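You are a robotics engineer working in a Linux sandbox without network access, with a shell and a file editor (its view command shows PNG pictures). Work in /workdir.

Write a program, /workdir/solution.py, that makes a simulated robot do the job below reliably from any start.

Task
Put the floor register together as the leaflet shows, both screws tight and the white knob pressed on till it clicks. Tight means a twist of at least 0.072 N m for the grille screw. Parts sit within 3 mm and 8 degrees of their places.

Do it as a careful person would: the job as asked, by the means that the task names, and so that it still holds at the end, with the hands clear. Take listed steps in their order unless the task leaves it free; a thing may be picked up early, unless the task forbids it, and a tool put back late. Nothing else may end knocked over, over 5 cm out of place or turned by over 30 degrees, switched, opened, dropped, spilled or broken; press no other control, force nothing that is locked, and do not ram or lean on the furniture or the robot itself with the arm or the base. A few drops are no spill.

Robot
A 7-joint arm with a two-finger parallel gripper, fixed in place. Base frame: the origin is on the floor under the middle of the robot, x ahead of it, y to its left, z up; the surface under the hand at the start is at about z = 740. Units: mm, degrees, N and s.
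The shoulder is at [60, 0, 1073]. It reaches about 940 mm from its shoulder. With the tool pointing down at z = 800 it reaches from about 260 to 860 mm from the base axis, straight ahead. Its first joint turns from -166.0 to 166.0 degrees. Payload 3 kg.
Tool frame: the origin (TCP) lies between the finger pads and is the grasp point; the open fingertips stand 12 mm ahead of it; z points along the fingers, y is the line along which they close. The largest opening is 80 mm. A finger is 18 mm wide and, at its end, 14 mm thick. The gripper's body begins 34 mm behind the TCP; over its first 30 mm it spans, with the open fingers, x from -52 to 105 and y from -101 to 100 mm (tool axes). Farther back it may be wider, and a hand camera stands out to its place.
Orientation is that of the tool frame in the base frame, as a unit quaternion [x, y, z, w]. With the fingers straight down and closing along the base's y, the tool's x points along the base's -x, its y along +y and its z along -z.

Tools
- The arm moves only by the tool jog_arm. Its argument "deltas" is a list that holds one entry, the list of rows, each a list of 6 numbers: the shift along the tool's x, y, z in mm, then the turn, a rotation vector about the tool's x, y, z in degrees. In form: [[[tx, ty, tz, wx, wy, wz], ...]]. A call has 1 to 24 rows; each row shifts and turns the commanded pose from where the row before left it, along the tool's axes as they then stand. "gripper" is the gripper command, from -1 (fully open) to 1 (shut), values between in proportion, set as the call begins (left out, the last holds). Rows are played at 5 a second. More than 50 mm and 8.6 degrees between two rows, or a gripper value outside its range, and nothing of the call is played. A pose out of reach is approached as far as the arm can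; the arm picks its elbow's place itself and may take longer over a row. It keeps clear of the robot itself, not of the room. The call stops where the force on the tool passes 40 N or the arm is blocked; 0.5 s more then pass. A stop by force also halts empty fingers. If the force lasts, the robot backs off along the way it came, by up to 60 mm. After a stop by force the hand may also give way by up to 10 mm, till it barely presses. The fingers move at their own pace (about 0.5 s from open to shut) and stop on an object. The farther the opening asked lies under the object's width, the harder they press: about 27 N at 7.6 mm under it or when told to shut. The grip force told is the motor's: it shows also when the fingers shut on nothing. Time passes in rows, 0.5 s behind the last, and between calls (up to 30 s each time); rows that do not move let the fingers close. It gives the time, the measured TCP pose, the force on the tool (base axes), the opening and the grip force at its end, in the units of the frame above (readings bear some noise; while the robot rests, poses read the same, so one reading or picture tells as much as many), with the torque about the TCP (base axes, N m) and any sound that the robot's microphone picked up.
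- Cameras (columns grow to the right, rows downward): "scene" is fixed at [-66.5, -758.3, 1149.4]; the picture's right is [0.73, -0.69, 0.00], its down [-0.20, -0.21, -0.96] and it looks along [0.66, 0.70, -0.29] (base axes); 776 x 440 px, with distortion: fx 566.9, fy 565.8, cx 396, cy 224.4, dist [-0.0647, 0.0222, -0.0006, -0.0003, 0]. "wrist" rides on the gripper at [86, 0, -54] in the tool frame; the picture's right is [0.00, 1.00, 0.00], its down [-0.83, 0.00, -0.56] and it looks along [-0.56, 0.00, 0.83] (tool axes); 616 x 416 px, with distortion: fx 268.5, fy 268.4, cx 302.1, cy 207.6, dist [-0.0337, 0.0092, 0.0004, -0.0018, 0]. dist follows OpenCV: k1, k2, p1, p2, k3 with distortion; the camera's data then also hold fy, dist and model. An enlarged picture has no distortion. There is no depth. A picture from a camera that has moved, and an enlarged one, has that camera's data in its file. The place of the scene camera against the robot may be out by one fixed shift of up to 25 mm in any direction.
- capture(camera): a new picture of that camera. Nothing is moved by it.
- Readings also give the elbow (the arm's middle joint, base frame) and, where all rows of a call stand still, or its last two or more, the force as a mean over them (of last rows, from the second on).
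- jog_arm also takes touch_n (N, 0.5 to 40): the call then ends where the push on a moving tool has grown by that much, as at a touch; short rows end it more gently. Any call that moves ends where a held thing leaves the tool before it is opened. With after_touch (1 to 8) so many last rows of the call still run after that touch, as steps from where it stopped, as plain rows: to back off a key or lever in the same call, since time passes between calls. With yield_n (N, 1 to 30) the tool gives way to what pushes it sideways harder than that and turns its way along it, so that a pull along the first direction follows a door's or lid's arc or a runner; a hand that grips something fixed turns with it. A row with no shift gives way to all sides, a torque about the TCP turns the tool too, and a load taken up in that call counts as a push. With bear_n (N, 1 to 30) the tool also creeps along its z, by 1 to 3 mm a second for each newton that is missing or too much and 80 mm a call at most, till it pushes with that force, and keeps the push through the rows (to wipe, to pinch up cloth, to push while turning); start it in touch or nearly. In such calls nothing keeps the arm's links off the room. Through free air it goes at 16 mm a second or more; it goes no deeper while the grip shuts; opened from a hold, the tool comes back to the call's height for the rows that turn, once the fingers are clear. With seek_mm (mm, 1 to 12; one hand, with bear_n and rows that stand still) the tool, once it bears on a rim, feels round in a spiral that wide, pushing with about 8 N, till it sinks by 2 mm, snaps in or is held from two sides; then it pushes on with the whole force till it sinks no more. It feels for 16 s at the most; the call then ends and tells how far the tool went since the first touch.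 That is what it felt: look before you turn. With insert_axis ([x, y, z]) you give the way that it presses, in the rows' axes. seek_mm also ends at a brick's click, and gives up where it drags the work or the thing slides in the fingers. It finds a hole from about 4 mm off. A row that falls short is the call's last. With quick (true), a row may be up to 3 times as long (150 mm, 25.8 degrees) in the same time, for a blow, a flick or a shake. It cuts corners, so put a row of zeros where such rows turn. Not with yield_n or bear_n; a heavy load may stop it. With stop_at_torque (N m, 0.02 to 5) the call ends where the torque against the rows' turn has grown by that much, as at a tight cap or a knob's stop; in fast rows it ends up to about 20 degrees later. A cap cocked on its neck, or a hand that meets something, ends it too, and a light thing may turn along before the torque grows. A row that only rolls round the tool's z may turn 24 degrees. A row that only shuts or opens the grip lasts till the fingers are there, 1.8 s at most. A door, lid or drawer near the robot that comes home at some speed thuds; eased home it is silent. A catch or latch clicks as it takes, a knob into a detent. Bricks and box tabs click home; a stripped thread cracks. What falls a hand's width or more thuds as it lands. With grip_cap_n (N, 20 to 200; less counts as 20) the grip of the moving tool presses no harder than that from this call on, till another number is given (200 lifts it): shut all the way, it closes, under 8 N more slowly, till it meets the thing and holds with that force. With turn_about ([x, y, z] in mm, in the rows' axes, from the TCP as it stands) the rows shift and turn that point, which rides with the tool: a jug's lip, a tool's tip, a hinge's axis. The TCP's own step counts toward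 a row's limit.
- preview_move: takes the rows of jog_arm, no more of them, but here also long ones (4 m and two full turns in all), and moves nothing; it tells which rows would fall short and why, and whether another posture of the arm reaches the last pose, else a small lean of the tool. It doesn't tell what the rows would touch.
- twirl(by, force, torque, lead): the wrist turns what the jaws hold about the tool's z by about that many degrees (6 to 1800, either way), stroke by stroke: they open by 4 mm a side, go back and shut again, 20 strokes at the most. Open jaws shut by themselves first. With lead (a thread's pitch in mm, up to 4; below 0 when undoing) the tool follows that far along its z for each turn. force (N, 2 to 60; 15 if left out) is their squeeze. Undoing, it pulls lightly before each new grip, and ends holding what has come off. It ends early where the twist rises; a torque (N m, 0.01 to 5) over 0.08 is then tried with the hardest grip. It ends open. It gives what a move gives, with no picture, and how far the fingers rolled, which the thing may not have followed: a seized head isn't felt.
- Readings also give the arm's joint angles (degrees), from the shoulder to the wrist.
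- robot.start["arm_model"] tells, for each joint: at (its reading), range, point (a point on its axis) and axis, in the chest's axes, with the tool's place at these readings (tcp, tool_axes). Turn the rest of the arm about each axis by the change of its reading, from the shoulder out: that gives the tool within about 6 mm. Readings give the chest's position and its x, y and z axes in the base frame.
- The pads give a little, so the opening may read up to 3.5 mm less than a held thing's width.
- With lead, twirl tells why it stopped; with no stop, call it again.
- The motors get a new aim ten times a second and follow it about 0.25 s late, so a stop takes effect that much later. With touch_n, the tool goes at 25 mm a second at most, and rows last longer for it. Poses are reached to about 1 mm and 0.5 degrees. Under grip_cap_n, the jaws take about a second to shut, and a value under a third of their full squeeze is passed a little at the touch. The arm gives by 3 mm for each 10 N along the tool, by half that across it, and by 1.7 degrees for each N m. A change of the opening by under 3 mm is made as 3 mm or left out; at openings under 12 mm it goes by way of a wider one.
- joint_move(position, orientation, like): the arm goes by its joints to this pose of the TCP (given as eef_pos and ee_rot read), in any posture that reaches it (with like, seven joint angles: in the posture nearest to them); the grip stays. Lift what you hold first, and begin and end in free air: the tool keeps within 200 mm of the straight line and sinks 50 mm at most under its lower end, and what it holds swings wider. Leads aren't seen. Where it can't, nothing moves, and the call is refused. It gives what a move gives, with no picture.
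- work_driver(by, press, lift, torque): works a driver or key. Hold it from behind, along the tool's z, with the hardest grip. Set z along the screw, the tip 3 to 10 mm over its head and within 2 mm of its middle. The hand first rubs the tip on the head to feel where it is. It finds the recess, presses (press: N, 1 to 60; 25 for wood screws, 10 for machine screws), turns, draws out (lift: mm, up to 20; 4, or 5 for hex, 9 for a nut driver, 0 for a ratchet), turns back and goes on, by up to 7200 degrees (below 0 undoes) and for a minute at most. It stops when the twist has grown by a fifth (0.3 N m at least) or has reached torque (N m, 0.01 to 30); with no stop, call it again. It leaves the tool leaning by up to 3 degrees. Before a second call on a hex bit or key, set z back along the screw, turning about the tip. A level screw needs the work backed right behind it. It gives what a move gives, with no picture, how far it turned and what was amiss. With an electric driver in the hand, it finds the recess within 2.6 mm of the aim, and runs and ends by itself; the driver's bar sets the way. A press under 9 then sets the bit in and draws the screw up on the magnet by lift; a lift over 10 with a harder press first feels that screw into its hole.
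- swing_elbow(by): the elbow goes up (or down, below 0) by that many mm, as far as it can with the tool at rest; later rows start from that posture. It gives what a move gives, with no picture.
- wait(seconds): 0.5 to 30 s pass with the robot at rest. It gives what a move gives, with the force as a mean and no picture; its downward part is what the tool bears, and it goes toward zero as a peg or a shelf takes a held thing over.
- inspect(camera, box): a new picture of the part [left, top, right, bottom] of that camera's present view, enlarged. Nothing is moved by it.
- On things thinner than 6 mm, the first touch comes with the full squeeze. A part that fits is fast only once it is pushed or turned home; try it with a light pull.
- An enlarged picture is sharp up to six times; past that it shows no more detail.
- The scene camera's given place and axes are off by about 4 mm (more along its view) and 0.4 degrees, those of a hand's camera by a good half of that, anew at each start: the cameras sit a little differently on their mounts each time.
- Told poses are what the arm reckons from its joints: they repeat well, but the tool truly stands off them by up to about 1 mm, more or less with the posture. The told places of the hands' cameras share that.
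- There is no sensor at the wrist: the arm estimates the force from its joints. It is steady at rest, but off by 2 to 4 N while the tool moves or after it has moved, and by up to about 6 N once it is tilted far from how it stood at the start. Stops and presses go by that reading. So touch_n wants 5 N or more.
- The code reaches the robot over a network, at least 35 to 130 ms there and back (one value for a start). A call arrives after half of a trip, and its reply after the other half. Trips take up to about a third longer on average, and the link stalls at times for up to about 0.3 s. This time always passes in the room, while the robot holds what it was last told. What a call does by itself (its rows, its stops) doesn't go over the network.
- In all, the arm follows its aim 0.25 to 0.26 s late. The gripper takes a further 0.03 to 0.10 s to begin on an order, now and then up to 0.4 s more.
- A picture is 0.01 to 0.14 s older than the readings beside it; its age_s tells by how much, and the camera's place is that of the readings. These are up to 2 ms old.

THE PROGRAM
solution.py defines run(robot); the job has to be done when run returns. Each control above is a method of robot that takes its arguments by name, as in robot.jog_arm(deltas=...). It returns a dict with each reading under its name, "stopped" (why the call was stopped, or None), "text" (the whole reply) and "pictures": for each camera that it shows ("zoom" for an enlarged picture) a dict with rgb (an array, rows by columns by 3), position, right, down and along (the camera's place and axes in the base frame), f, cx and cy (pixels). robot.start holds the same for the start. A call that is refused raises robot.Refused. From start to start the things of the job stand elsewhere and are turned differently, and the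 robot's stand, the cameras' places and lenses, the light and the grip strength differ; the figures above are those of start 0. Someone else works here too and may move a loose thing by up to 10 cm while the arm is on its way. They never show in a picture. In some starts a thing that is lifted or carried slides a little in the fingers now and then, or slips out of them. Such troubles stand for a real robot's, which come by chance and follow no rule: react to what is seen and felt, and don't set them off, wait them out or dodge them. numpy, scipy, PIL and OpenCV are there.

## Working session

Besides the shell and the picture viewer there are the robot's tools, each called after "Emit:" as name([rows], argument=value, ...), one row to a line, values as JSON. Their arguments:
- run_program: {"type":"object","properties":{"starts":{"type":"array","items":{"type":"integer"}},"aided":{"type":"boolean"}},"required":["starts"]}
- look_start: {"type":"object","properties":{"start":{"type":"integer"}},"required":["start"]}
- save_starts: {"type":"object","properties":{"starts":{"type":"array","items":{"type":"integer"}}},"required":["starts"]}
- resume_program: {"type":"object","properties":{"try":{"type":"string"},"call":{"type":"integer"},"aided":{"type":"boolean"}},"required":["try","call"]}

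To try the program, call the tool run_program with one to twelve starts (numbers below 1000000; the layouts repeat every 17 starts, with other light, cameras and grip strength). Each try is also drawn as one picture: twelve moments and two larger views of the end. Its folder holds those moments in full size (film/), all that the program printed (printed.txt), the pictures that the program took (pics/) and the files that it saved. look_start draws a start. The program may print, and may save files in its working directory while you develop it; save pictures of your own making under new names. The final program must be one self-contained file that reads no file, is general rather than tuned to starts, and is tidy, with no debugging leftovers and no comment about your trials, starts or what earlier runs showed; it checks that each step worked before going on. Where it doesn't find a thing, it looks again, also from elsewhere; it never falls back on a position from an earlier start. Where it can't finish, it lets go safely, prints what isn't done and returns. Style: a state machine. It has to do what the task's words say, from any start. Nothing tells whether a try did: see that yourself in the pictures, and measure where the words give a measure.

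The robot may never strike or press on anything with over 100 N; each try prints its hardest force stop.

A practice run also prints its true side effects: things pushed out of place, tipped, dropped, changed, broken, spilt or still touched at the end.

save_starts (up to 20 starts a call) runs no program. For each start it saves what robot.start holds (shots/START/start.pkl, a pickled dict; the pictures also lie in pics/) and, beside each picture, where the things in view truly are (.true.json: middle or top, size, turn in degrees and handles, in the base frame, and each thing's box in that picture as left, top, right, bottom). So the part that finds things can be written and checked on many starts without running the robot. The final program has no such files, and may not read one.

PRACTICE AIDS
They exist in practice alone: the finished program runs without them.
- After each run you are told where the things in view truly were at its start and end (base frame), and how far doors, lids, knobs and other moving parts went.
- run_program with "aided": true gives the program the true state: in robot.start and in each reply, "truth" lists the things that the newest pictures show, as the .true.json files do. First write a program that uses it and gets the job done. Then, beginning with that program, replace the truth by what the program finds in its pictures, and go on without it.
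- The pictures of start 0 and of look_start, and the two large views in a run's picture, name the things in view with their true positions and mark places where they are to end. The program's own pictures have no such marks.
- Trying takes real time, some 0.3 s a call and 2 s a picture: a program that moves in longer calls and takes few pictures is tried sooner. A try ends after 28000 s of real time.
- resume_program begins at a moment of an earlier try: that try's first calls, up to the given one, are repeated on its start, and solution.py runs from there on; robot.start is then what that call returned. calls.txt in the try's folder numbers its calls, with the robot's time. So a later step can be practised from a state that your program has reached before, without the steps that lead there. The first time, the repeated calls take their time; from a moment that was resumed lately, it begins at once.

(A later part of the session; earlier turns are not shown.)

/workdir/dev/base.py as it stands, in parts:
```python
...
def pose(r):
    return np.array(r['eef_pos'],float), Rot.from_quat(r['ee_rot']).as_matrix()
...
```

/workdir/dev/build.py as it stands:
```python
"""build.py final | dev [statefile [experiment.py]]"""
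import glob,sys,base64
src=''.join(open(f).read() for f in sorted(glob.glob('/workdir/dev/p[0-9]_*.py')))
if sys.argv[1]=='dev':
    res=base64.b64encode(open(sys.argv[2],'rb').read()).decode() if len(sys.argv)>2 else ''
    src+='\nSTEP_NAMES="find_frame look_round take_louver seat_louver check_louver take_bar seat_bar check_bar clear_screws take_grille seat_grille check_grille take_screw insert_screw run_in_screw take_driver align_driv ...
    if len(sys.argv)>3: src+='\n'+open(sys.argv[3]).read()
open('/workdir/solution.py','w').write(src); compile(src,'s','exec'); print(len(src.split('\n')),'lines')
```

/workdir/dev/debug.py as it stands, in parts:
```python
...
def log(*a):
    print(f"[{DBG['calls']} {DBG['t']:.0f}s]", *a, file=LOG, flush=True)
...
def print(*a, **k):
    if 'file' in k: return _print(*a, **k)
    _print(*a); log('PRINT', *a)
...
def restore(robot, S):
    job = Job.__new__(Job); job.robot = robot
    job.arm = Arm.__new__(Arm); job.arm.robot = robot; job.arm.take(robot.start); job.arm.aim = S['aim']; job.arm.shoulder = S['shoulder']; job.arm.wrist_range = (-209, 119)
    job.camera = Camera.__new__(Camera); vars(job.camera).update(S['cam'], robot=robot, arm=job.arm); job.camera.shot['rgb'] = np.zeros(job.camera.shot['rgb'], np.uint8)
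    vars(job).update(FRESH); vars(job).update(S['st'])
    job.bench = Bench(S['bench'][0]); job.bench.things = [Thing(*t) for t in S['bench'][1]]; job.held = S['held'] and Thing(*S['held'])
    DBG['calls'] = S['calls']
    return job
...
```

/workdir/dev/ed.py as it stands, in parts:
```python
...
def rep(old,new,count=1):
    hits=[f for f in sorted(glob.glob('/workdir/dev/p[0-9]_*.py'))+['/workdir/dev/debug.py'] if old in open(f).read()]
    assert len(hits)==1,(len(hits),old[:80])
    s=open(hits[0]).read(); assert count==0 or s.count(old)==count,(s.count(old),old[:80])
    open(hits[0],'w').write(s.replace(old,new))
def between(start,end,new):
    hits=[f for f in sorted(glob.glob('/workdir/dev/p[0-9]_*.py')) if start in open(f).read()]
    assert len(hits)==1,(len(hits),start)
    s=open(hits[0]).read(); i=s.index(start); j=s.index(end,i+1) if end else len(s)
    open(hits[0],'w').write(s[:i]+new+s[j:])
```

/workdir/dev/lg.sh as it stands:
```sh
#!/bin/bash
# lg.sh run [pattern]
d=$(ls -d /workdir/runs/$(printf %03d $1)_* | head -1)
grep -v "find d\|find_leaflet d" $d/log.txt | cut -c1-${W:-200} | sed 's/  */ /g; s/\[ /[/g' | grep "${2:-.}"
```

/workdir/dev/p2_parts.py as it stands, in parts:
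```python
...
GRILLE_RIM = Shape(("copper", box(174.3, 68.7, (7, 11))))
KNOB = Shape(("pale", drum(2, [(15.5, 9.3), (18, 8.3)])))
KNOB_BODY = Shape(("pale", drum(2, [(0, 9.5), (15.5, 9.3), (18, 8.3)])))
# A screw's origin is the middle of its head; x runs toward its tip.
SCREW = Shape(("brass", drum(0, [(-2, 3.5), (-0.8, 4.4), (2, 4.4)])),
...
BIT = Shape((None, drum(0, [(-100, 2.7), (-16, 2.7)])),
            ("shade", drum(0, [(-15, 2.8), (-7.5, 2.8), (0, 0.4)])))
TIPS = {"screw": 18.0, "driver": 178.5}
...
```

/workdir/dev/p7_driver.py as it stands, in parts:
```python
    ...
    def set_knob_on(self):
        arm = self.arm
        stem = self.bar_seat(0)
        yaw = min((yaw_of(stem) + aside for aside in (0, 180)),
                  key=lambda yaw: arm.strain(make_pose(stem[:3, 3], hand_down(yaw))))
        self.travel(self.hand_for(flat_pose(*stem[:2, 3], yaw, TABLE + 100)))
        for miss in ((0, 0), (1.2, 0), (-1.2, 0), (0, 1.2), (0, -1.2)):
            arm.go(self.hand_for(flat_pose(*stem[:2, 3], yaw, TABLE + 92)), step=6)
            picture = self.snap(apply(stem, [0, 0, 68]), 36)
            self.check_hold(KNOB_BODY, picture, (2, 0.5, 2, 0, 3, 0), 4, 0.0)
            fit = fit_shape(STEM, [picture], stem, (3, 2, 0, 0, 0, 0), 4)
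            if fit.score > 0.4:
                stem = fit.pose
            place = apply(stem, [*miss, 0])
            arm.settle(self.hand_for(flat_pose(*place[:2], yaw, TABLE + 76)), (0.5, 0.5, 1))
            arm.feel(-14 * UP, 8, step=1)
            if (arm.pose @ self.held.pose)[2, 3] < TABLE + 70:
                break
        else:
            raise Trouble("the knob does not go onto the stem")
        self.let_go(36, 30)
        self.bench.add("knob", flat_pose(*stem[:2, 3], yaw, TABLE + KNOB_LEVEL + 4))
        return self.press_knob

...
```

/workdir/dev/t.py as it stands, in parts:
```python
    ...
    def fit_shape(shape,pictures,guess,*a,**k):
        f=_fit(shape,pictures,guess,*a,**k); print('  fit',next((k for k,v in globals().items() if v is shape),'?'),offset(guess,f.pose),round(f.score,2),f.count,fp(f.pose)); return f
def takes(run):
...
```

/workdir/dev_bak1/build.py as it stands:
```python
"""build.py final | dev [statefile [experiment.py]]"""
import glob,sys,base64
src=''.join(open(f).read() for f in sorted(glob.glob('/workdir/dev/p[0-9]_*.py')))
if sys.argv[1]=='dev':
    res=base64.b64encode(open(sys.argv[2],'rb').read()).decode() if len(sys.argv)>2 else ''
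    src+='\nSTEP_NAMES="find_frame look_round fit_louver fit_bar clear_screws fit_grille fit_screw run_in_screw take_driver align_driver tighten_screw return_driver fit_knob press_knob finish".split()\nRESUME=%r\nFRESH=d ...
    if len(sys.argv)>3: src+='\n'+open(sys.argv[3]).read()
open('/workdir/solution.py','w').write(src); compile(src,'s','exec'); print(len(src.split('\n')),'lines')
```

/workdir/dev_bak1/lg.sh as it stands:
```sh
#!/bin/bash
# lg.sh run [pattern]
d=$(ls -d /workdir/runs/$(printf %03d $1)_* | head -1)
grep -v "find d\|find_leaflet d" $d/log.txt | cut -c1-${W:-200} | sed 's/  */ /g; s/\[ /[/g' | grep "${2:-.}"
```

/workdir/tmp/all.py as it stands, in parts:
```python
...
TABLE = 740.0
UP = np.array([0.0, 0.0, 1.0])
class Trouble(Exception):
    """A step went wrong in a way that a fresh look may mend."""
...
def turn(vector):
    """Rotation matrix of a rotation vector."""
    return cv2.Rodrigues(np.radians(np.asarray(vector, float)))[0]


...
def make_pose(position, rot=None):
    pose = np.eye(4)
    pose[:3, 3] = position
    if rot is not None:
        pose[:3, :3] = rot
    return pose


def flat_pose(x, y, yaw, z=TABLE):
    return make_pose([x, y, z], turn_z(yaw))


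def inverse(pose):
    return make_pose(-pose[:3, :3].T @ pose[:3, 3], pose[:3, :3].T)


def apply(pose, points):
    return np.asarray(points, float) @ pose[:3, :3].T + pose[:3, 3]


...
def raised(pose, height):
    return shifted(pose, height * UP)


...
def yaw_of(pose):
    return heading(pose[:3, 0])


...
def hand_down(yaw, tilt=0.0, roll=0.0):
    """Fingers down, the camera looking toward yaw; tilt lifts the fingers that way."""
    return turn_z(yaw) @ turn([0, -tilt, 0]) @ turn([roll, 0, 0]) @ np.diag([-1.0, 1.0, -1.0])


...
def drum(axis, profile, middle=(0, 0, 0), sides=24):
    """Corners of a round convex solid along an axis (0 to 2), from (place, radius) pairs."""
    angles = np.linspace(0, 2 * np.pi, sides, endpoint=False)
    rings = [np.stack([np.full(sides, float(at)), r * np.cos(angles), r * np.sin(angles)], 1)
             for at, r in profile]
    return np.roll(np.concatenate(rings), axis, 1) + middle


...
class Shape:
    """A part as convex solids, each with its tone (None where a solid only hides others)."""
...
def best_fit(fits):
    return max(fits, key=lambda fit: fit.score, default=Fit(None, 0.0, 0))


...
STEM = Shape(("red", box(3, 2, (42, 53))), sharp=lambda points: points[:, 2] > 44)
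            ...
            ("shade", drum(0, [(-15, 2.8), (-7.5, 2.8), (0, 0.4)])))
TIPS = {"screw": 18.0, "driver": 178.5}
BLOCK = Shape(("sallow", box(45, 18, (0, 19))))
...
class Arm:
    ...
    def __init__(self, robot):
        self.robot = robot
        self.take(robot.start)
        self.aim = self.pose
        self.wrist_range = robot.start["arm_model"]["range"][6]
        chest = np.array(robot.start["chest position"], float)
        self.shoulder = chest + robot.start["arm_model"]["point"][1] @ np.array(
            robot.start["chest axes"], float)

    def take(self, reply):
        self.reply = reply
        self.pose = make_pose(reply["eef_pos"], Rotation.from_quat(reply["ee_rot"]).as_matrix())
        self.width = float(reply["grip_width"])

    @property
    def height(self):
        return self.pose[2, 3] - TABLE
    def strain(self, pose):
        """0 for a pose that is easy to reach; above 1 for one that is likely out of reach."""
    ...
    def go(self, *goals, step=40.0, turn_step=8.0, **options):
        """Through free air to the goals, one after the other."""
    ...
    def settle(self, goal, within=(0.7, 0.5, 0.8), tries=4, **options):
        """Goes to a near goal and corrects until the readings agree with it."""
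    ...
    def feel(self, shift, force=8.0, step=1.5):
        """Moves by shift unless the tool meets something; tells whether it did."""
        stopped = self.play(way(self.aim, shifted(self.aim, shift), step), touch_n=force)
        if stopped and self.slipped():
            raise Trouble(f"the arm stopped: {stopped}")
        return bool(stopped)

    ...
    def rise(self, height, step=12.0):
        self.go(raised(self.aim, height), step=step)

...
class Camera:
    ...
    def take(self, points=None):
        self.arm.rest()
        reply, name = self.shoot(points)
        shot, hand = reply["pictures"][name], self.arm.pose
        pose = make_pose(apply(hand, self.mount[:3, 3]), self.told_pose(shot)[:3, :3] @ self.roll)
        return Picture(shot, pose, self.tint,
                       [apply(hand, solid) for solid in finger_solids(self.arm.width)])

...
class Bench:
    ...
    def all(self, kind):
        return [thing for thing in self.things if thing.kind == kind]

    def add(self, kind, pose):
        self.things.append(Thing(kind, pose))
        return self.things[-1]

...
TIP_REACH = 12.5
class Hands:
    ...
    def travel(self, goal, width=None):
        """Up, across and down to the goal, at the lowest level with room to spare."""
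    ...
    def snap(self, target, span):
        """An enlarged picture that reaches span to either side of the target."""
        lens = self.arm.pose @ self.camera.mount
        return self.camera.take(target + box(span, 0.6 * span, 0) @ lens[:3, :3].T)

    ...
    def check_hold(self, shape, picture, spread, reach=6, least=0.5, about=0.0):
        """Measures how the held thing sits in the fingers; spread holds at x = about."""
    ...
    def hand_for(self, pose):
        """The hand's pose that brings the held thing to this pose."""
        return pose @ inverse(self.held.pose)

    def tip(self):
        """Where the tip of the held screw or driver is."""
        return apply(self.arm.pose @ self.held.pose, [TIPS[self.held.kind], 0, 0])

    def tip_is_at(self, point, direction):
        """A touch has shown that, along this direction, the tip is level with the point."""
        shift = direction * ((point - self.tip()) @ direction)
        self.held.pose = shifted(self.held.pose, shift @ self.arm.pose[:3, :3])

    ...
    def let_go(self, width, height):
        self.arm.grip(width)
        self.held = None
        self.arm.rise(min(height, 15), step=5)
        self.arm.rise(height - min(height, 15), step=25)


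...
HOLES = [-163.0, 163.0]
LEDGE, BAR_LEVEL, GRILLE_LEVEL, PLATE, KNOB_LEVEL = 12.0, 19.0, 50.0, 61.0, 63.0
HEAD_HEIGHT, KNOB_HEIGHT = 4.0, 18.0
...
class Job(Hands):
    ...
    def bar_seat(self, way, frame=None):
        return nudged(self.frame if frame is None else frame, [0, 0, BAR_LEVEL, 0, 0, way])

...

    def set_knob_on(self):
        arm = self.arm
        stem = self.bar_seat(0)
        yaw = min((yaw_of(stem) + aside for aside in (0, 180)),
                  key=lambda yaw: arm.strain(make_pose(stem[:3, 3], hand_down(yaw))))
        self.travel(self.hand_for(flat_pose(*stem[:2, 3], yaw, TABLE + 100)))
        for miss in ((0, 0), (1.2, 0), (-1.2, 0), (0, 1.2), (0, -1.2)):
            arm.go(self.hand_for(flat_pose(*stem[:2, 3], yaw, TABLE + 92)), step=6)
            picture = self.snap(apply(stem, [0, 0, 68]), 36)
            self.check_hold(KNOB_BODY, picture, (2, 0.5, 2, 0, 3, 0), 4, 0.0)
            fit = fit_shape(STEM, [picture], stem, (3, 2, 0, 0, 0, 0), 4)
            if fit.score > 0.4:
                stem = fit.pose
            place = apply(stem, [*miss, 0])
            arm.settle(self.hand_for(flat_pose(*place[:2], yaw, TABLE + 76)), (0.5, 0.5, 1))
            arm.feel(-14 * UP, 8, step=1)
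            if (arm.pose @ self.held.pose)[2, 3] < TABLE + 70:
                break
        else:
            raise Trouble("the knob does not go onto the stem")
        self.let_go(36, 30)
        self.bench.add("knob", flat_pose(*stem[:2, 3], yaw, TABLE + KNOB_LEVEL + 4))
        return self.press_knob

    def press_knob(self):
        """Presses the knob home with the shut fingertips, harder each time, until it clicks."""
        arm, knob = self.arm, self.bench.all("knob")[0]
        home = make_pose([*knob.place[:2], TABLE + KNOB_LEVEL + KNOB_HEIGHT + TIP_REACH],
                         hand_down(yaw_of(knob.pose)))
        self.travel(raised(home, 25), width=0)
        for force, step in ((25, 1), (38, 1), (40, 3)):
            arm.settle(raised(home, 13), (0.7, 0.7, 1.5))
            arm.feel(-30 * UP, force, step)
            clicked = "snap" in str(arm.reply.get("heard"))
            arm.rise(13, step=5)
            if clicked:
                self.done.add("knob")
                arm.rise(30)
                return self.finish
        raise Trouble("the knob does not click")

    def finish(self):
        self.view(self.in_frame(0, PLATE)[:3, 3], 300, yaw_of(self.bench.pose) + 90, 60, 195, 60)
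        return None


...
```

View /workdir/tmp/a.png

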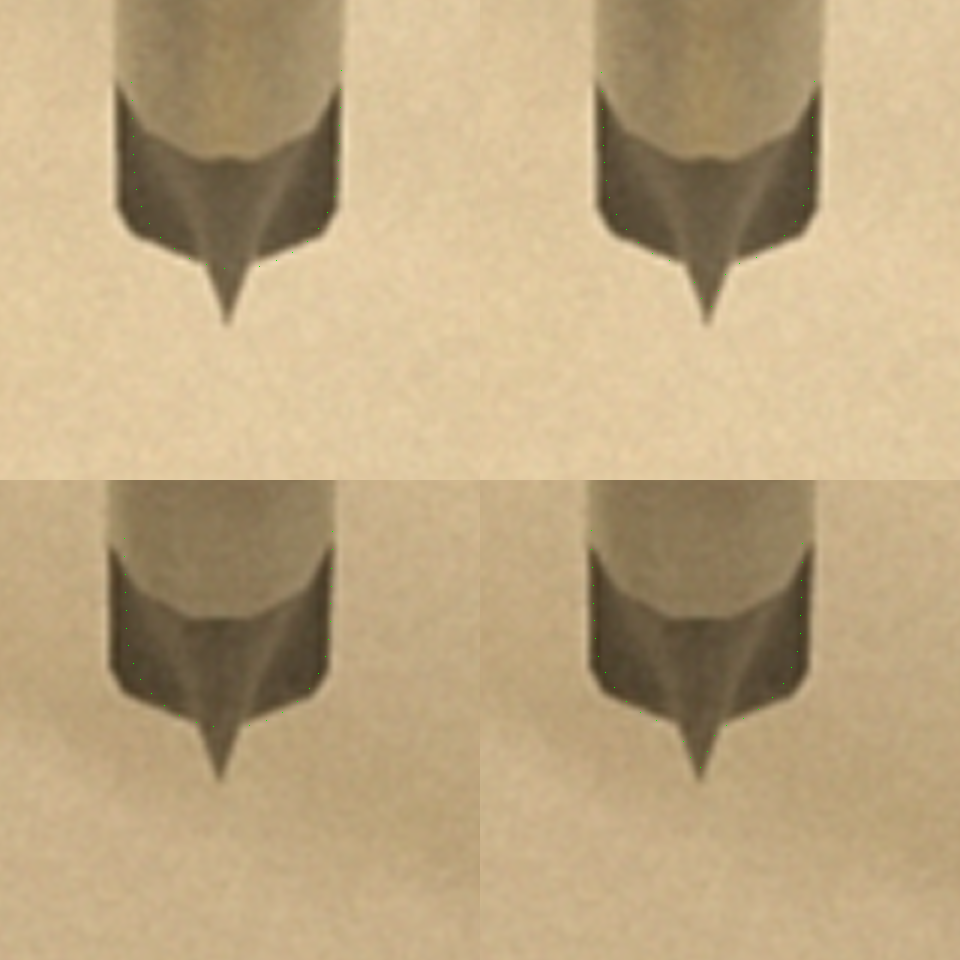

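```bash
cd /workdir && cat dev/ed.py; python3 - <<'E'
import sys; sys.path.insert(0,'dev')
from ed import *
rep('dev/p2_parts.py','''KNOB = Shape(("pale", drum(2, [(15.5, 9.3), (18, 8.3)])))
KNOB_BODY = Shape(("pale", drum(2, [(0, 9.5), (15.5, 9.3), (18, 8.3)])))
''','''KNOB = Shape(("pale", drum(2, [(17.8, 8.05), (18, 8)])))
''')
rep('dev/p2_parts.py','drum(0, [(-15, 2.8), (-7.5, 2.8), (0, 0.4)])','drum(0, [(-15, 2.95), (-8, 2.95), (0, 0.4)])')
rep('dev/p7_driver.py','self.check_hold(KNOB_BODY, picture, (2, 0.5, 2, 0, 3, 0), 4, 0.0)','self.check_hold(KNOB, picture, (2, 0.5, 2, 0, 3, 0), 4, 0.0)')
E
cat > tmp/k.py <<'E'
exec(open('/workdir/dev/t.py').read())
T=takes(39)
for p,L,x0 in ((T[7],175.0,1.44),(T[9],174.7,2.14)):
    f=best_fit(fit_shape(BIT,[p],p.hand@make_pose([x,0,L],turn([0,-90,0])),(0,1.5,1,0,0,0),1.5,slack=.3) for x in np.arange(-27,28,1.5))
    print(apply(inverse(p.hand),f.pose[:3,3]),f.score,f.count)
E
python3 tmp/k.py; python3 dev/build.py dev runs/039_start1/state462.pkl; grep -n "^46[0-4] " runs/039_start1/calls.txt
```

```text
import glob
def rep(old,new,count=1):
    hits=[f for f in sorted(glob.glob('/workdir/dev/p[0-9]_*.py'))+['/workdir/dev/debug.py'] if old in open(f).read()]
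    assert len(hits)==1,(len(hits),old[:80])
    s=open(hits[0]).read(); assert count==0 or s.count(old)==count,(s.count(old),old[:80])
    open(hits[0],'w').write(s.replace(old,new))
def between(start,end,new):
    hits=[f for f in sorted(glob.glob('/workdir/dev/p[0-9]_*.py')) if start in open(f).read()]
    assert len(hits)==1,(len(hits),start)
    s=open(hits[0]).read(); i=s.index(start); j=s.index(end,i+1) if end else len(s)
    open(hits[0],'w').write(s[:i]+new+s[j:])
[  1.35  -0.02 175.  ] 0.6551724137931034 29
[  1.57   0.31 174.7 ] 0.896551724137931 29
1974 lines
460:460 1059.5 s jog_arm
461:461 1060.9 s jog_arm
462:462 1066.5 s jog_arm
463:463 1067.5 s wait
464:464 1067.6 s inspectTraceback (most recent call last):
  File "<stdin>", line 3, in <module>
  File "/workdir/dev/ed.py", line 4, in rep
    assert len(hits)==1,(len(hits),old[:80])
           ^^^^^^^^^^^^
AssertionError: (0, 'dev/p2_parts.py')
```

```bash
cd /workdir && python3 - <<'E'
import sys; sys.path.insert(0,'dev')
from ed import *
rep('''KNOB = Shape(("pale", drum(2, [(15.5, 9.3), (18, 8.3)])))
KNOB_BODY = Shape(("pale", drum(2, [(0, 9.5), (15.5, 9.3), (18, 8.3)])))
''','''KNOB = Shape(("pale", drum(2, [(17.8, 8.05), (18, 8)])))
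''')
rep('drum(0, [(-15, 2.8), (-7.5, 2.8), (0, 0.4)])','drum(0, [(-15, 2.95), (-8, 2.95), (0, 0.4)])')
rep('self.check_hold(KNOB_BODY, picture, (2, 0.5, 2, 0, 3, 0), 4, 0.0)','self.check_hold(KNOB, picture, (2, 0.5, 2, 0, 3, 0), 4, 0.0)')
E
python3 tmp/k.py; python3 dev/build.py dev runs/039_start1/state462.pkl
```

```text
[  1.38   0.2  175.  ] 0.967741935483871 31
[  1.65   0.34 174.7 ] 0.967741935483871 31
1973 lines
```

Emit:
resume_program(try="039_start1", call=461)

```text
start 1: the program ran to its end; ended at 1273 s after 147 calls; force stops 4, the hardest at 41 N; side effects: none; picture: runs/040_start1/film.png
truly, at the start (base frame, mm): louver middle [400.0, 294.0, 750.0], turned -92.0 degrees; louver middle [406.0, 361.0, 750.0], turned -91.0 degrees; louver middle [402.0, 431.0, 750.0], turned -89.0 degrees; louver middle [390.0, 535.0, 750.0], turned -15.0 degrees; louver middle [563.0, 535.0, 750.0], turned -54.0 degrees; louver middle [639.0, 315.0, 750.0], turned -173.0 degrees; louver middle [524.0, 323.0, 750.0], turned 179.0 degrees; tie bar middle [565.0, -329.0, 772.0], turned -91.0 degrees; floor grille middle [354.0, 72.0, 745.0], turned -88.0 degrees; grille screw middle [464.0, -22.0, 743.0], turned -169.0 degrees; grille screw middle [616.0, -395.0, 743.0], turned -72.0 degrees; slide knob middle [724.0, -288.0, 749.0], turned 21.0 degrees; register frame middle [545.0, 50.0, 768.0], turned -90.0 degrees
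truly, at the end (base frame, mm): louver middle [544.0, 50.0, 762.0], turned -90.0 degrees; louver middle [544.0, 92.0, 762.0], turned -90.0 degrees; louver middle [544.0, 134.0, 762.0], turned -90.0 degrees; louver middle [544.0, 176.0, 762.0], turned -90.0 degrees; louver middle [544.0, 8.0, 762.0], turned -90.0 degrees; louver middle [545.0, -34.0, 762.0], turned -90.0 degrees; tie bar middle [545.0, 50.0, 786.0], turned -90.0 degrees; floor grille middle [545.0, 50.0, 795.0], turned 90.0 degrees; slide knob middle [545.0, 50.0, 812.0], turned 117.0 degrees; register frame middle [544.0, 50.0, 768.0], turned -90.0 degrees; screw block middle [490.0, -240.0, 749.0], turned -90.0 degrees; leaflet middle [910.0, 83.0, 873.0], turned -60.0 degrees; slotted block middle [565.0, -328.0, 749.0], turned -91.0 degrees; cross screwdriver middle [329.0, -291.0, 755.0], turned -84.0 degrees
take_knob: the arm did not reach its pose
take_knob: the arm did not reach its pose
take_knob: the arm did not reach its pose
take_knob: the arm did not reach its pose
take_knob: the arm did not reach its pose
press_knob: the knob does not click
press_knob: the knob does not click
press_knob: the knob does not click
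press_knob: the knob does not click
press_knob: the knob does not click
press_knob: the knob does not click
press_knob: the knob does not click
calls 609 pics 2 sim 1273s real 414s cpu 1s
```

```bash
cd /workdir && W=300 dev/lg.sh 40 | head -90
```

```text
[462 0s] STEP take_knob
[463 987s] TROUBLE take_knob the arm did not reach its pose
[463 987s] PRINT take_knob: the arm did not reach its pose
[465 990s] STEP take_knob
[467 993s] TROUBLE take_knob the arm did not reach its pose
[467 993s] PRINT take_knob: the arm did not reach its pose
[469 996s] STEP take_knob
[471 1000s] TROUBLE take_knob the arm did not reach its pose
[471 1000s] PRINT take_knob: the arm did not reach its pose
[473 1003s] STEP take_knob
[475 1007s] TROUBLE take_knob the arm did not reach its pose
[475 1007s] PRINT take_knob: the arm did not reach its pose
[477 1010s] STEP take_knob
[479 1012s] TROUBLE take_knob the arm did not reach its pose
[479 1012s] PRINT take_knob: the arm did not reach its pose
[480 1014s] STEP take_knob
[484 1022s] fit#1 KNOB refit d [1.02 -0.02 0. 0. 0. 0. ] score 0.96 n 112 at [722.57 -287.5 740. ] -89.7
[486 1027s] feel [-0. -0. -62.] False h 18.4 aim [-0.49 0.66 -0.6 ] F [0.0, -0.1, 0.9]
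[488 1029s] settle 2 miss [0.1 -0.31 0.2 -0.1 0.24 -0.14] aim [-0.19 0.32 -0.7 ] j [-12. 57. -15. 80. 17. 45. -26.]
[489 1030s] grip 0 -> 18.7 30.6
[490 1032s] STEP set_knob_on
[494 1039s] fit#2 ? check_hold[0.75, 0.75, 0.26, 0.74] d [0.29 -0.07 -1.91 -0. 1.21 0. ] score 0.75 n 99 at [543.72 50.82 830.29] 89.8
[494 1039s] held knob [-0.12 -0.07 18.31] x [-57.29 0. 1.21] y [0. 57.3 0. ]
[494 1039s] fit#3 STEM set_knob_on d [3.01 -0.9 0. 0. 0. 0. ] score 0.54 n 63 at [543.46 48.12 759. ] -90.0
[499 1045s] settle 5 miss [-0.31 -0.69 0.01 -0.33 0.08 -0.31] aim [-0.95 -1.05 0.2 ] j [1. 15. 4. 140. 0. 24. -85.]
[500 1048s] feel [-0. -0. -14.] False h 80.6 aim [-0.24 -0.35 0.48] F [-1.1, 0.4, 2.0]
[501 1050s] grip 36 -> 35.8 0.1
[503 1052s] STEP press_knob
[505 1056s] settle 1 miss [-0.52 -0.56 0.2 -0. -0.16 0.01] aim [-0.52 -0.56 0.2 ] j [1. 13. 4. 140. -2. 26. -83.]
[506 1061s] jog_arm {'touch_n': 25} -> None snap [545.3 47.5 832.8] F [-2.6 -1.2 22.2] w 0.0 
[507 1063s] feel [-0. -0. -30.] False h 92.9 aim [-0.5 4.09 16.34] F [-3.2, -2.0, 34.8]
[511 1068s] settle 3 miss [0.08 0.44 0. 0. 0. 0.01] aim [-0.76 -0.19 0.1 ] j [1. 14. 4. 140. -2. 26. -82.]
[513 1075s] feel [-0. -0. -30.] False h 92.9 aim [-0.26 4.24 16.44] F [-3.4, -2.8, 35.1]
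[515 1078s] settle 1 miss [-0.22 -0.46 0.1 0.16 0.16 0.01] aim [-0.22 -0.46 0.1 ] j [1. 14. 5. 140. -2. 26. -83.]
[516 1081s] feel [-0. -0. -30.] False h 92.7 aim [-0.13 3.82 16.16] F [-4.4, -3.5, 34.3]
[517 1082s] TROUBLE press_knob the knob does not click
[517 1082s] PRINT press_knob: the knob does not click
[519 1085s] STEP press_knob
[522 1089s] settle 2 miss [0.18 0.53 -0.7 -0.24 -0.08 0.01] aim [-0.22 -1.41 -4.11] j [0. 14. 5. 140. -3. 26. -82.]
[523 1095s] jog_arm {'touch_n': 25} -> stopped in row 24: the force on the tool changed by as much as was asked; the commanded pose now lies on the row's line, as far along as the tool got [547. 48.3 833.1] F [0. -1.9 1.8] w 0.0 
[523 1095s] feel [-0. -0. -30.] True h 93.1 aim [0. 0. 0.] F [0.0, -1.9, 1.8]
[525 1098s] settle 1 miss [0.08 0.14 -0.8 -0.08 -0.24 0.01] aim [0.08 0.14 -0.8 ] j [0. 14. 5. 140. -3. 26. -82.]
[527 1105s] feel [-0. -0. -30.] False h 92.5 aim [-0.02 4.61 15.92] F [-3.3, -3.0, 36.1]
[529 1108s] settle 1 miss [-0.02 -0.16 -0.8 -0.08 -0.24 0.01] aim [-0.02 -0.16 -0.8 ] j [0. 14. 5. 140. -3. 26. -82.]
[530 1110s] jog_arm {'touch_n': 40} -> stopped in row 10: the force on the tool passed its limit at 41 N (the readings are from after the stop); the commanded pose is now the measured one [548.1 47.1 833.3] F [-1.3 -1.5 3.9] w 0.0 
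[530 1110s] feel [-0. -0. -30.] True h 93.3 aim [0. 0. 0.] F [-1.3, -1.5, 3.9]
[531 1112s] TROUBLE press_knob the knob does not click
[531 1112s] PRINT press_knob: the knob does not click
[533 1115s] STEP press_knob
[535 1118s] settle 1 miss [-0.22 0.34 0.5 0. 0. 0.01] aim [-0.22 0.34 0.5 ] j [-1. 14. 6. 140. -3. 26. -82.]
[537 1125s] feel [-0. -0. -30.] False h 92.6 aim [0.45 4.74 16.04] F [-4.6, -2.4, 34.1]
[539 1128s] settle 1 miss [-0.02 0.64 0.3 0. 0. 0.01] aim [-0.02 0.64 0.3 ] j [-1. 14. 6. 140. -3. 26. -82.]
[541 1135s] feel [-0. -0. -30.] False h 92.8 aim [0.03 4.57 16.24] F [-3.7, -2.3, 35.9]
[543 1138s] settle 1 miss [0.28 0.24 -0.2 0. 0. 0.01] aim [0.28 0.24 -0.2 ] j [-1. 14. 6. 140. -3. 26. -82.]
[544 1141s] jog_arm {'touch_n': 40} -> stopped in row 10: the force on the tool changed by as much as was asked; the commanded pose now lies on the row's line, as far along as the tool got [548.5 48.2 833.5] F [-1.4 0.8 5.3] w 0.0 
[544 1141s] feel [-0. -0. -30.] True h 93.5 aim [0. 0. 0.] F [-1.4, 0.8, 5.3]
[545 1142s] TROUBLE press_knob the knob does not click
[545 1142s] PRINT press_knob: the knob does not click
[547 1145s] STEP press_knob
[549 1148s] settle 1 miss [0.68 -0.16 0.2 -0.16 0. 0.01] aim [0.68 -0.16 0.2 ] j [-1. 13. 7. 140. -4. 26. -82.]
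[551 1155s] feel [-0. -0. -30.] False h 92.5 aim [0.42 4.11 15.93] F [-1.2, -3.9, 36.6]
[553 1158s] settle 1 miss [0.28 -0.56 0.3 -0.16 0. 0.01] aim [0.28 -0.56 0.3 ] j [-2. 13. 7. 140. -4. 26. -82.]
[555 1165s] feel [-0. -0. -30.] False h 92.7 aim [0.05 4.13 16.13] F [-3.3, -4.3, 34.4]
[557 1168s] settle 1 miss [0.08 -0.56 0. -0.16 0. 0.01] aim [0.08 -0.56 0. ] j [-2. 14. 7. 140. -4. 26. -82.]
[558 1171s] feel [-0. -0. -30.] False h 92.8 aim [0.23 3.61 16.24] F [-5.6, -3.0, 34.2]
[559 1172s] TROUBLE press_knob the knob does not click
[559 1172s] PRINT press_knob: the knob does not click
[561 1175s] STEP press_knob
[564 1180s] settle 2 miss [-0.32 -0.06 -0.3 -0.16 0. 0.01] aim [0.07 -0.71 -3.8 ] j [-2. 14. 7. 140. -4. 26. -82.]
[565 1185s] jog_arm {'touch_n': 25} -> stopped in row 24: the force on the tool changed by as much as was asked; the commanded pose now lies on the row's line, as far along as the tool got [546.7 47.7 833.2] F [-2. -0.9 2.6] w 0.0 
[565 1185s] feel [-0. -0. -30.] True h 93.2 aim [0. 0. 0.] F [-2.0, -0.9, 2.6]
[568 1189s] settle 2 miss [-0.32 -0.16 -0.3 -0.16 0. 0.01] aim [0.46 -0.03 -1.2 ] j [-2. 14. 8. 140. -4. 26. -81.]
[570 1196s] feel [-0. -0. -30.] False h 92.6 aim [0.26 4.64 15.15] F [-4.1, -2.3, 34.4]
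[572 1199s] settle 1 miss [0.18 0.34 -1.1 0.16 -0.16 0.01] aim [0.18 0.34 -1.1 ] j [-2. 14. 8. 140. -4. 27. -81.]
[573 1202s] jog_arm {'touch_n': 40} -> stopped in row 10: the force on the tool passed its limit at 40 N (the readings are from after the stop); the commanded pose is now the measured one [548.8 48.6 833.3] F [-1.6 -1.6 5.2] w 0.0 
[573 1202s] feel [-0. -0. -30.] True h 93.3 aim [0. 0. 0.] F [-1.6, -1.6, 5.2]
[574 1204s] TROUBLE press_knob the knob does not click
[574 1204s] PRINT press_knob: the knob does not click
[576 1206s] STEP press_knob
[578 1209s] settle 1 miss [-0.42 -0.56 0.7 -0.16 0.16 0.01] aim [-0.42 -0.56 0.7 ] j [-3. 13. 8. 140. -4. 26. -82.]
[580 1216s] feel [-0. -0. -30.] False h 92.6 aim [0.33 4.16 16.04] F [-1.5, -4.0, 32.3]
[582 1220s] settle 1 miss [0.28 -0.16 0.8 0.08 0.08 0.01] aim [0.28 -0.16 0.8 ] j [-3. 14. 8. 140. -4. 27. -81.]
[584 1227s] feel [-0. -0. -30.] False h 92.6 aim [0.13 4.06 16.04] F [-0.7, -3.2, 32.5]
[586 1230s] settle 1 miss [0.28 -0.16 0.4 0.08 0.08 0.01] aim [0.28 -0.16 0.4 ] j [-3. 14. 8. 140. -4. 26. -81.]
[587 1232s] feel [-0. -0. -30.] False h 92.8 aim [0.13 3.77 16.25] F [-6.3, -2.3, 35.1]
[588 1234s] TROUBLE press_knob the knob does not click
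[588 1234s] PRINT press_knob: the knob does not click
[590 1237s] STEP press_knob
[593 1241s] settle 2 miss [0.28 -0.56 -0.1 0.08 0.08 0.01] aim [0.45 -1.22 -3.3 ] j [-4. 14. 9. 140. -4. 26. -81.]
[595 1248s] feel [-0. -0. -30.] False h 92.6 aim [-0.11 3.56 12.85] F [-2.6, -1.9, 35.6]
```

View /workdir/runs/040_start1/film.png

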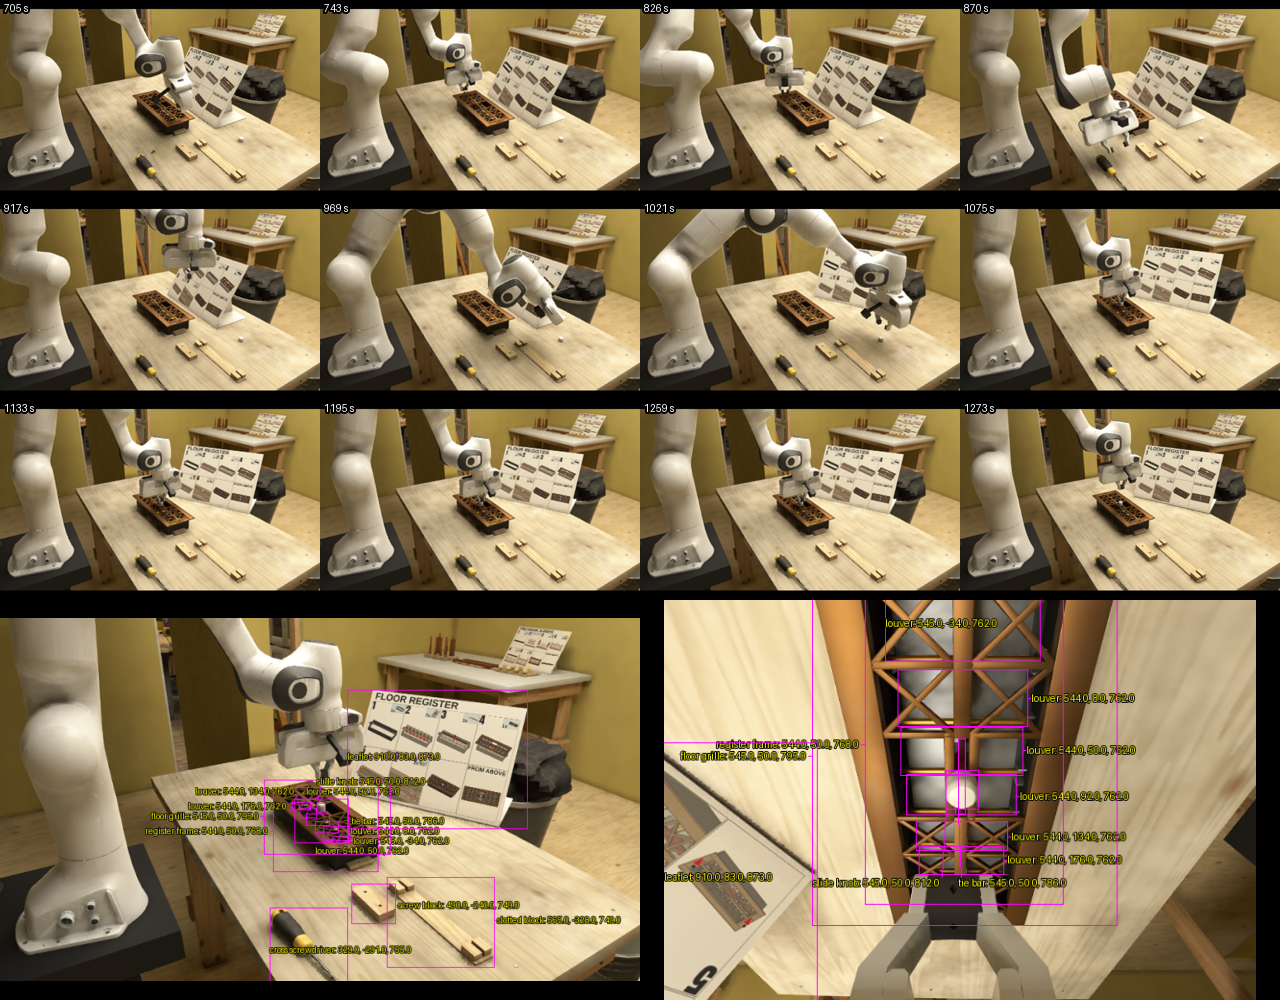

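```bash
cd /workdir && python3 - <<'E'
import sys; sys.path.insert(0,'dev')
from ed import *
rep('''        self.robot = robot
        self.take(robot.start)
        self.aim = self.pose
''','''        self.robot = robot
        self.sounds = []
        self.take(robot.start)
        self.aim = self.pose
''')
rep('''        self.width = float(reply["grip_width"])
''','''        self.width = float(reply["grip_width"])
        if reply.get("heard"):
            self.sounds.append(str(reply["heard"]))
''')
rep("job.arm.robot = robot; job.arm.take","job.arm.robot = robot; job.arm.sounds = []; job.arm.take")
rep('TIPS = {"screw": 18.0, "driver": 178.5}','TIPS = {"screw": 18.0, "driver": 178.5, "knob": 0.0}')
rep('"""Where the tip of the held screw or driver is."""','"""Where the working end of the held screw, driver or knob is."""')
rep('LEDGE, BAR_LEVEL, GRILLE_LEVEL, PLATE, KNOB_LEVEL = 12.0, 19.0, 50.0, 61.0, 63.0','LEDGE, BAR_LEVEL, GRILLE_LEVEL, PLATE, KNOB_LEVEL, STEM_TOP = 12.0, 19.0, 50.0, 61.0, 63.0, 72.0')
between('    def set_knob_on(self):','    def finish(self):','''    def set_knob_on(self):
        arm, stem, spread = self.arm, self.bar_seat(0), (2, 0.5, 2, 0, 1, 0)
        yaw = min((yaw_of(stem) + aside for aside in (0, 180)),
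                  key=lambda yaw: arm.strain(make_pose(stem[:3, 3], hand_down(yaw))))
        self.travel(self.hand_for(flat_pose(*stem[:2, 3], yaw, TABLE + 100)))
        for miss in (0, 0, 1.5, -1.5, 3, -3):
            arm.go(self.hand_for(flat_pose(*stem[:2, 3], yaw, TABLE + 92)), step=6)
            picture = self.snap(apply(stem, [0, 0, 68]), 36)
            self.check_hold(KNOB, picture, spread, 4, 0.5)
            fit = fit_shape(STEM, [picture], self.bar_seat(0), (1.5, 1, 0, 0, 0, 0), 4)
            if fit.score > 0.4:
                stem = fit.pose
            place = apply(stem, [miss, 0, STEM_TOP - BAR_LEVEL])
            arm.settle(self.hand_for(flat_pose(*place[:2], yaw, place[2] + 5)), (0.5, 0.5, 1))
            arm.feel(-15 * UP, 8, step=1)
            log("knob", self.tip() - place)
            if self.tip()[2] < place[2] - 4:
                break
            self.tip_is_at(place, UP)
            spread = (2.5, 0.5, 0.3, 0, 1, 0)
        else:
            raise Trouble("the knob does not go onto the stem")
        self.let_go(36, 30)
        self.bench.add("knob", flat_pose(*place[:2], yaw, TABLE + KNOB_LEVEL + 4))
        return self.press_knob

    def press_knob(self):
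        """Presses the knob home with the shut fingertips, harder each time, until it clicks."""
        arm, knob = self.arm, self.bench.all("knob")[0]
        home = make_pose([*knob.place[:2], TABLE + KNOB_LEVEL + KNOB_HEIGHT + TIP_REACH],
                         hand_down(yaw_of(knob.pose)))
        self.travel(raised(home, 25), width=0)
        for force, step in ((28, 1.2), (38, 1.2), (40, 3)):
            arm.settle(raised(home, 9), (0.7, 0.7, 1.5))
            arm.feel(-26 * UP, force, step)
            arm.go(raised(home, 12), step=5)
            if any("snap" in sound for sound in arm.sounds):
                self.done.add("knob")
                arm.rise(30)
                return self.finish
        raise Trouble("the knob does not click")

''')
E
grep -h "heard\|snap\|thud\|click" runs/0[23]*/log.txt | cut -c1-160 | awk '{$1="";$2="";print}' | sort | uniq -c | sort -rn | head -20; python3 dev/build.py dev
```

```text
      1   self.exp(x)
      1   line 1854, in snapshot
      1   jog_arm {} -> stopped in row 5: the held thing left the tool; the commanded pose is now the measured one thud [ 326.3 -266.1 916.7] F [-1.8 -1.
      1   DBG['step'] = name; snapshot(job, name)
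1977 lines
```

Emit:
run_program(starts=[102,104,105])

```text
start 102: the program ran to its end; ended at 1370 s after 593 calls; force stops 1, the hardest at 40 N; side effects: none; picture: runs/041_start102/film.png
truly, at the start (base frame, mm): louver middle [441.0, 244.0, 750.0], turned -100.0 degrees; louver middle [470.0, 352.0, 750.0], turned -12.0 degrees; louver middle [382.0, 431.0, 750.0], turned 5.0 degrees; louver middle [496.0, 496.0, 750.0], turned -97.0 degrees; louver middle [652.0, 516.0, 750.0], turned -4.0 degrees; louver middle [687.0, 314.0, 750.0], turned 178.0 degrees; louver middle [592.0, 370.0, 750.0], turned 55.0 degrees; tie bar middle [724.0, -330.0, 772.0], turned -78.0 degrees; floor grille middle [430.0, 14.0, 745.0], turned -82.0 degrees; grille screw middle [697.0, -75.0, 744.0], turned -172.0 degrees; grille screw middle [485.0, -121.0, 754.0], turned 120.0 degrees; slide knob middle [588.0, -339.0, 749.0], turned 116.0 degrees; register frame middle [595.0, 50.0, 768.0], turned -90.0 degrees; screw block middle [540.0, -240.0, 749.0], turned -90.0 degrees; cross screwdriver middle [403.0, -293.0, 755.0], turned -83.0 degrees; leaflet middle [867.0, 34.0, 873.0], turned -89.0 degrees
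truly, at the end (base frame, mm): louver middle [595.0, 134.0, 762.0], turned -90.0 degrees; louver middle [595.0, 91.0, 762.0], turned -90.0 degrees; tie bar middle [595.0, 50.0, 786.0], turned 90.0 degrees; floor grille middle [594.0, 50.0, 795.0], turned 90.0 degrees; slide knob middle [582.0, -343.0, 749.0], turned 174.0 degrees; screw block middle [540.0, -240.0, 749.0], turned -90.0 degrees; slotted block middle [724.0, -330.0, 749.0], turned -78.0 degrees; cross screwdriver middle [404.0, -296.0, 755.0], turned -84.0 degrees; register frame middle [595.0, 50.0, 768.0], turned -90.0 degrees
set_knob_on: the knob does not sit in the fingers as it should
set_knob_on: the knob does not sit in the fingers as it should
set_knob_on: the knob does not sit in the fingers as it should
set_knob_on: the knob does not sit in the fingers as it should
set_knob_on: the knob does not sit in the fingers as it should
set_knob_on: the knob does not sit in the fingers as it should
set_knob_on: the knob does not sit in the fingers as it should
Not done: the knob
calls 593 pics 75 sim 1370s real 1850s cpu 21s

start 104: the program ran to its end; ended at 451 s after 280 calls; force stops 0; side effects: none; picture: runs/041_start104/film.png
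truly, at the start (base frame, mm): louver middle [400.0, 371.0, 750.0], turned -86.0 degrees; louver middle [385.0, 452.0, 750.0], turned 114.0 degrees; louver middle [459.0, 553.0, 750.0], turned -114.0 degrees; louver middle [331.0, 647.0, 750.0], turned 40.0 degrees; louver middle [656.0, 413.0, 750.0], turned 1.0 degrees; louver middle [559.0, 446.0, 750.0], turned -11.0 degrees; louver middle [683.0, 534.0, 750.0], turned 97.0 degrees; tie bar middle [571.0, -212.0, 772.0], turned -94.0 degrees; floor grille middle [372.0, 134.0, 745.0], turned -85.0 degrees; grille screw middle [682.0, -288.0, 743.0], turned -21.0 degrees; grille screw middle [647.0, -189.0, 743.0], turned 84.0 degrees; slide knob middle [419.0, -240.0, 749.0], turned -44.0 degrees; register frame middle [545.0, 150.0, 768.0], turned -90.0 degrees; leaflet middle [762.0, 49.0, 873.0], turned -87.0 degrees; screw block middle [490.0, -140.0, 749.0], turned -90.0 degrees; cross screwdriver middle [356.0, -223.0, 755.0], turned -83.0 degrees
truly, at the end (base frame, mm): louver middle [546.0, 234.0, 762.0], turned -90.0 degrees; louver middle [545.0, 150.0, 762.0], turned -90.0 degrees; louver middle [546.0, 276.0, 762.0], turned -90.0 degrees; louver middle [545.0, 108.0, 762.0], turned -90.0 degrees; louver middle [546.0, 192.0, 762.0], turned -90.0 degrees; louver middle [545.0, 66.0, 762.0], turned -90.0 degrees; tie bar middle [545.0, 150.0, 786.0], turned -90.0 degrees; floor grille middle [372.0, 134.0, 745.0], turned -85.0 degrees; grille screw middle [682.0, -288.0, 743.0], turned -21.0 degrees; grille screw middle [647.0, -189.0, 743.0], turned 84.0 degrees; slide knob middle [419.0, -240.0, 749.0], turned -44.0 degrees
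look_round: the leaflet is not in sight
clear_screws: no place to look from
clear_screws: no place to look from
clear_screws: no place to look from
clear_screws: no place to look from
clear_screws: no free way for the hand
clear_screws: no place to look from
clear_screws: no place to look from
Not done: the grille, the knob, 2 screws to put in
calls 280 pics 53 sim 451s real 342s cpu 14s

start 105: the program ran to its end; ended at 519 s after 321 calls; force stops 0; side effects: none; picture: runs/041_start105/film.png
truly, at the start (base frame, mm): louver middle [501.0, -57.0, 750.0], turned -151.0 degrees; louver middle [605.0, -7.0, 750.0], turned -23.0 degrees; louver middle [736.0, 44.0, 750.0], turned 94.0 degrees; louver middle [575.0, 136.0, 750.0], turned 147.0 degrees; louver middle [601.0, -160.0, 750.0], turned 20.0 degrees; louver middle [712.0, -230.0, 750.0], turned -43.0 degrees; louver middle [678.0, -93.0, 750.0], turned 66.0 degrees; tie bar middle [286.0, -717.0, 772.0], turned -126.0 degrees; floor grille middle [271.0, -256.0, 745.0], turned -128.0 degrees; slide knob middle [247.0, -470.0, 749.0], turned -142.0 degrees; register frame middle [421.0, -350.0, 768.0], turned -135.0 degrees
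truly, at the end (base frame, mm): louver middle [481.0, -291.0, 762.0], turned -135.0 degrees; louver middle [511.0, -261.0, 762.0], turned -135.0 degrees; louver middle [332.0, -439.0, 762.0], turned -135.0 degrees; louver middle [451.0, -320.0, 762.0], turned -135.0 degrees; louver middle [391.0, -380.0, 762.0], turned -135.0 degrees; louver middle [421.0, -350.0, 762.0], turned -135.0 degrees; louver middle [362.0, -409.0, 762.0], turned -135.0 degrees; tie bar middle [422.0, -350.0, 786.0], turned 45.0 degrees; floor grille middle [271.0, -256.0, 745.0], turned -128.0 degrees; grille screw middle [272.0, -188.0, 750.0], turned 33.0 degrees; grille screw middle [415.0, -619.0, 743.0], turned 33.0 degrees; slide knob middle [247.0, -470.0, 749.0], turned -142.0 degrees; screw block middle [177.0, -516.0, 749.0], turned -135.0 degrees; cross screwdriver middle [28.0, -508.0, 755.0], turned -115.0 degrees; slotted block middle [286.0, -717.0, 749.0], turned -126.0 degrees
take_louver: the arm stopped: stopped in row 5: the held thing left the tool; the commanded pose is now the measured one
clear_screws: no place to look from
clear_screws: no place to look from
clear_screws: no place to look from
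clear_screws: no place to look from
clear_screws: no place to look from
clear_screws: no place to look from
clear_screws: no place to look from
Not done: the grille, the knob, 2 screws to put in
calls 321 pics 63 sim 519s real 395s cpu 17s
```

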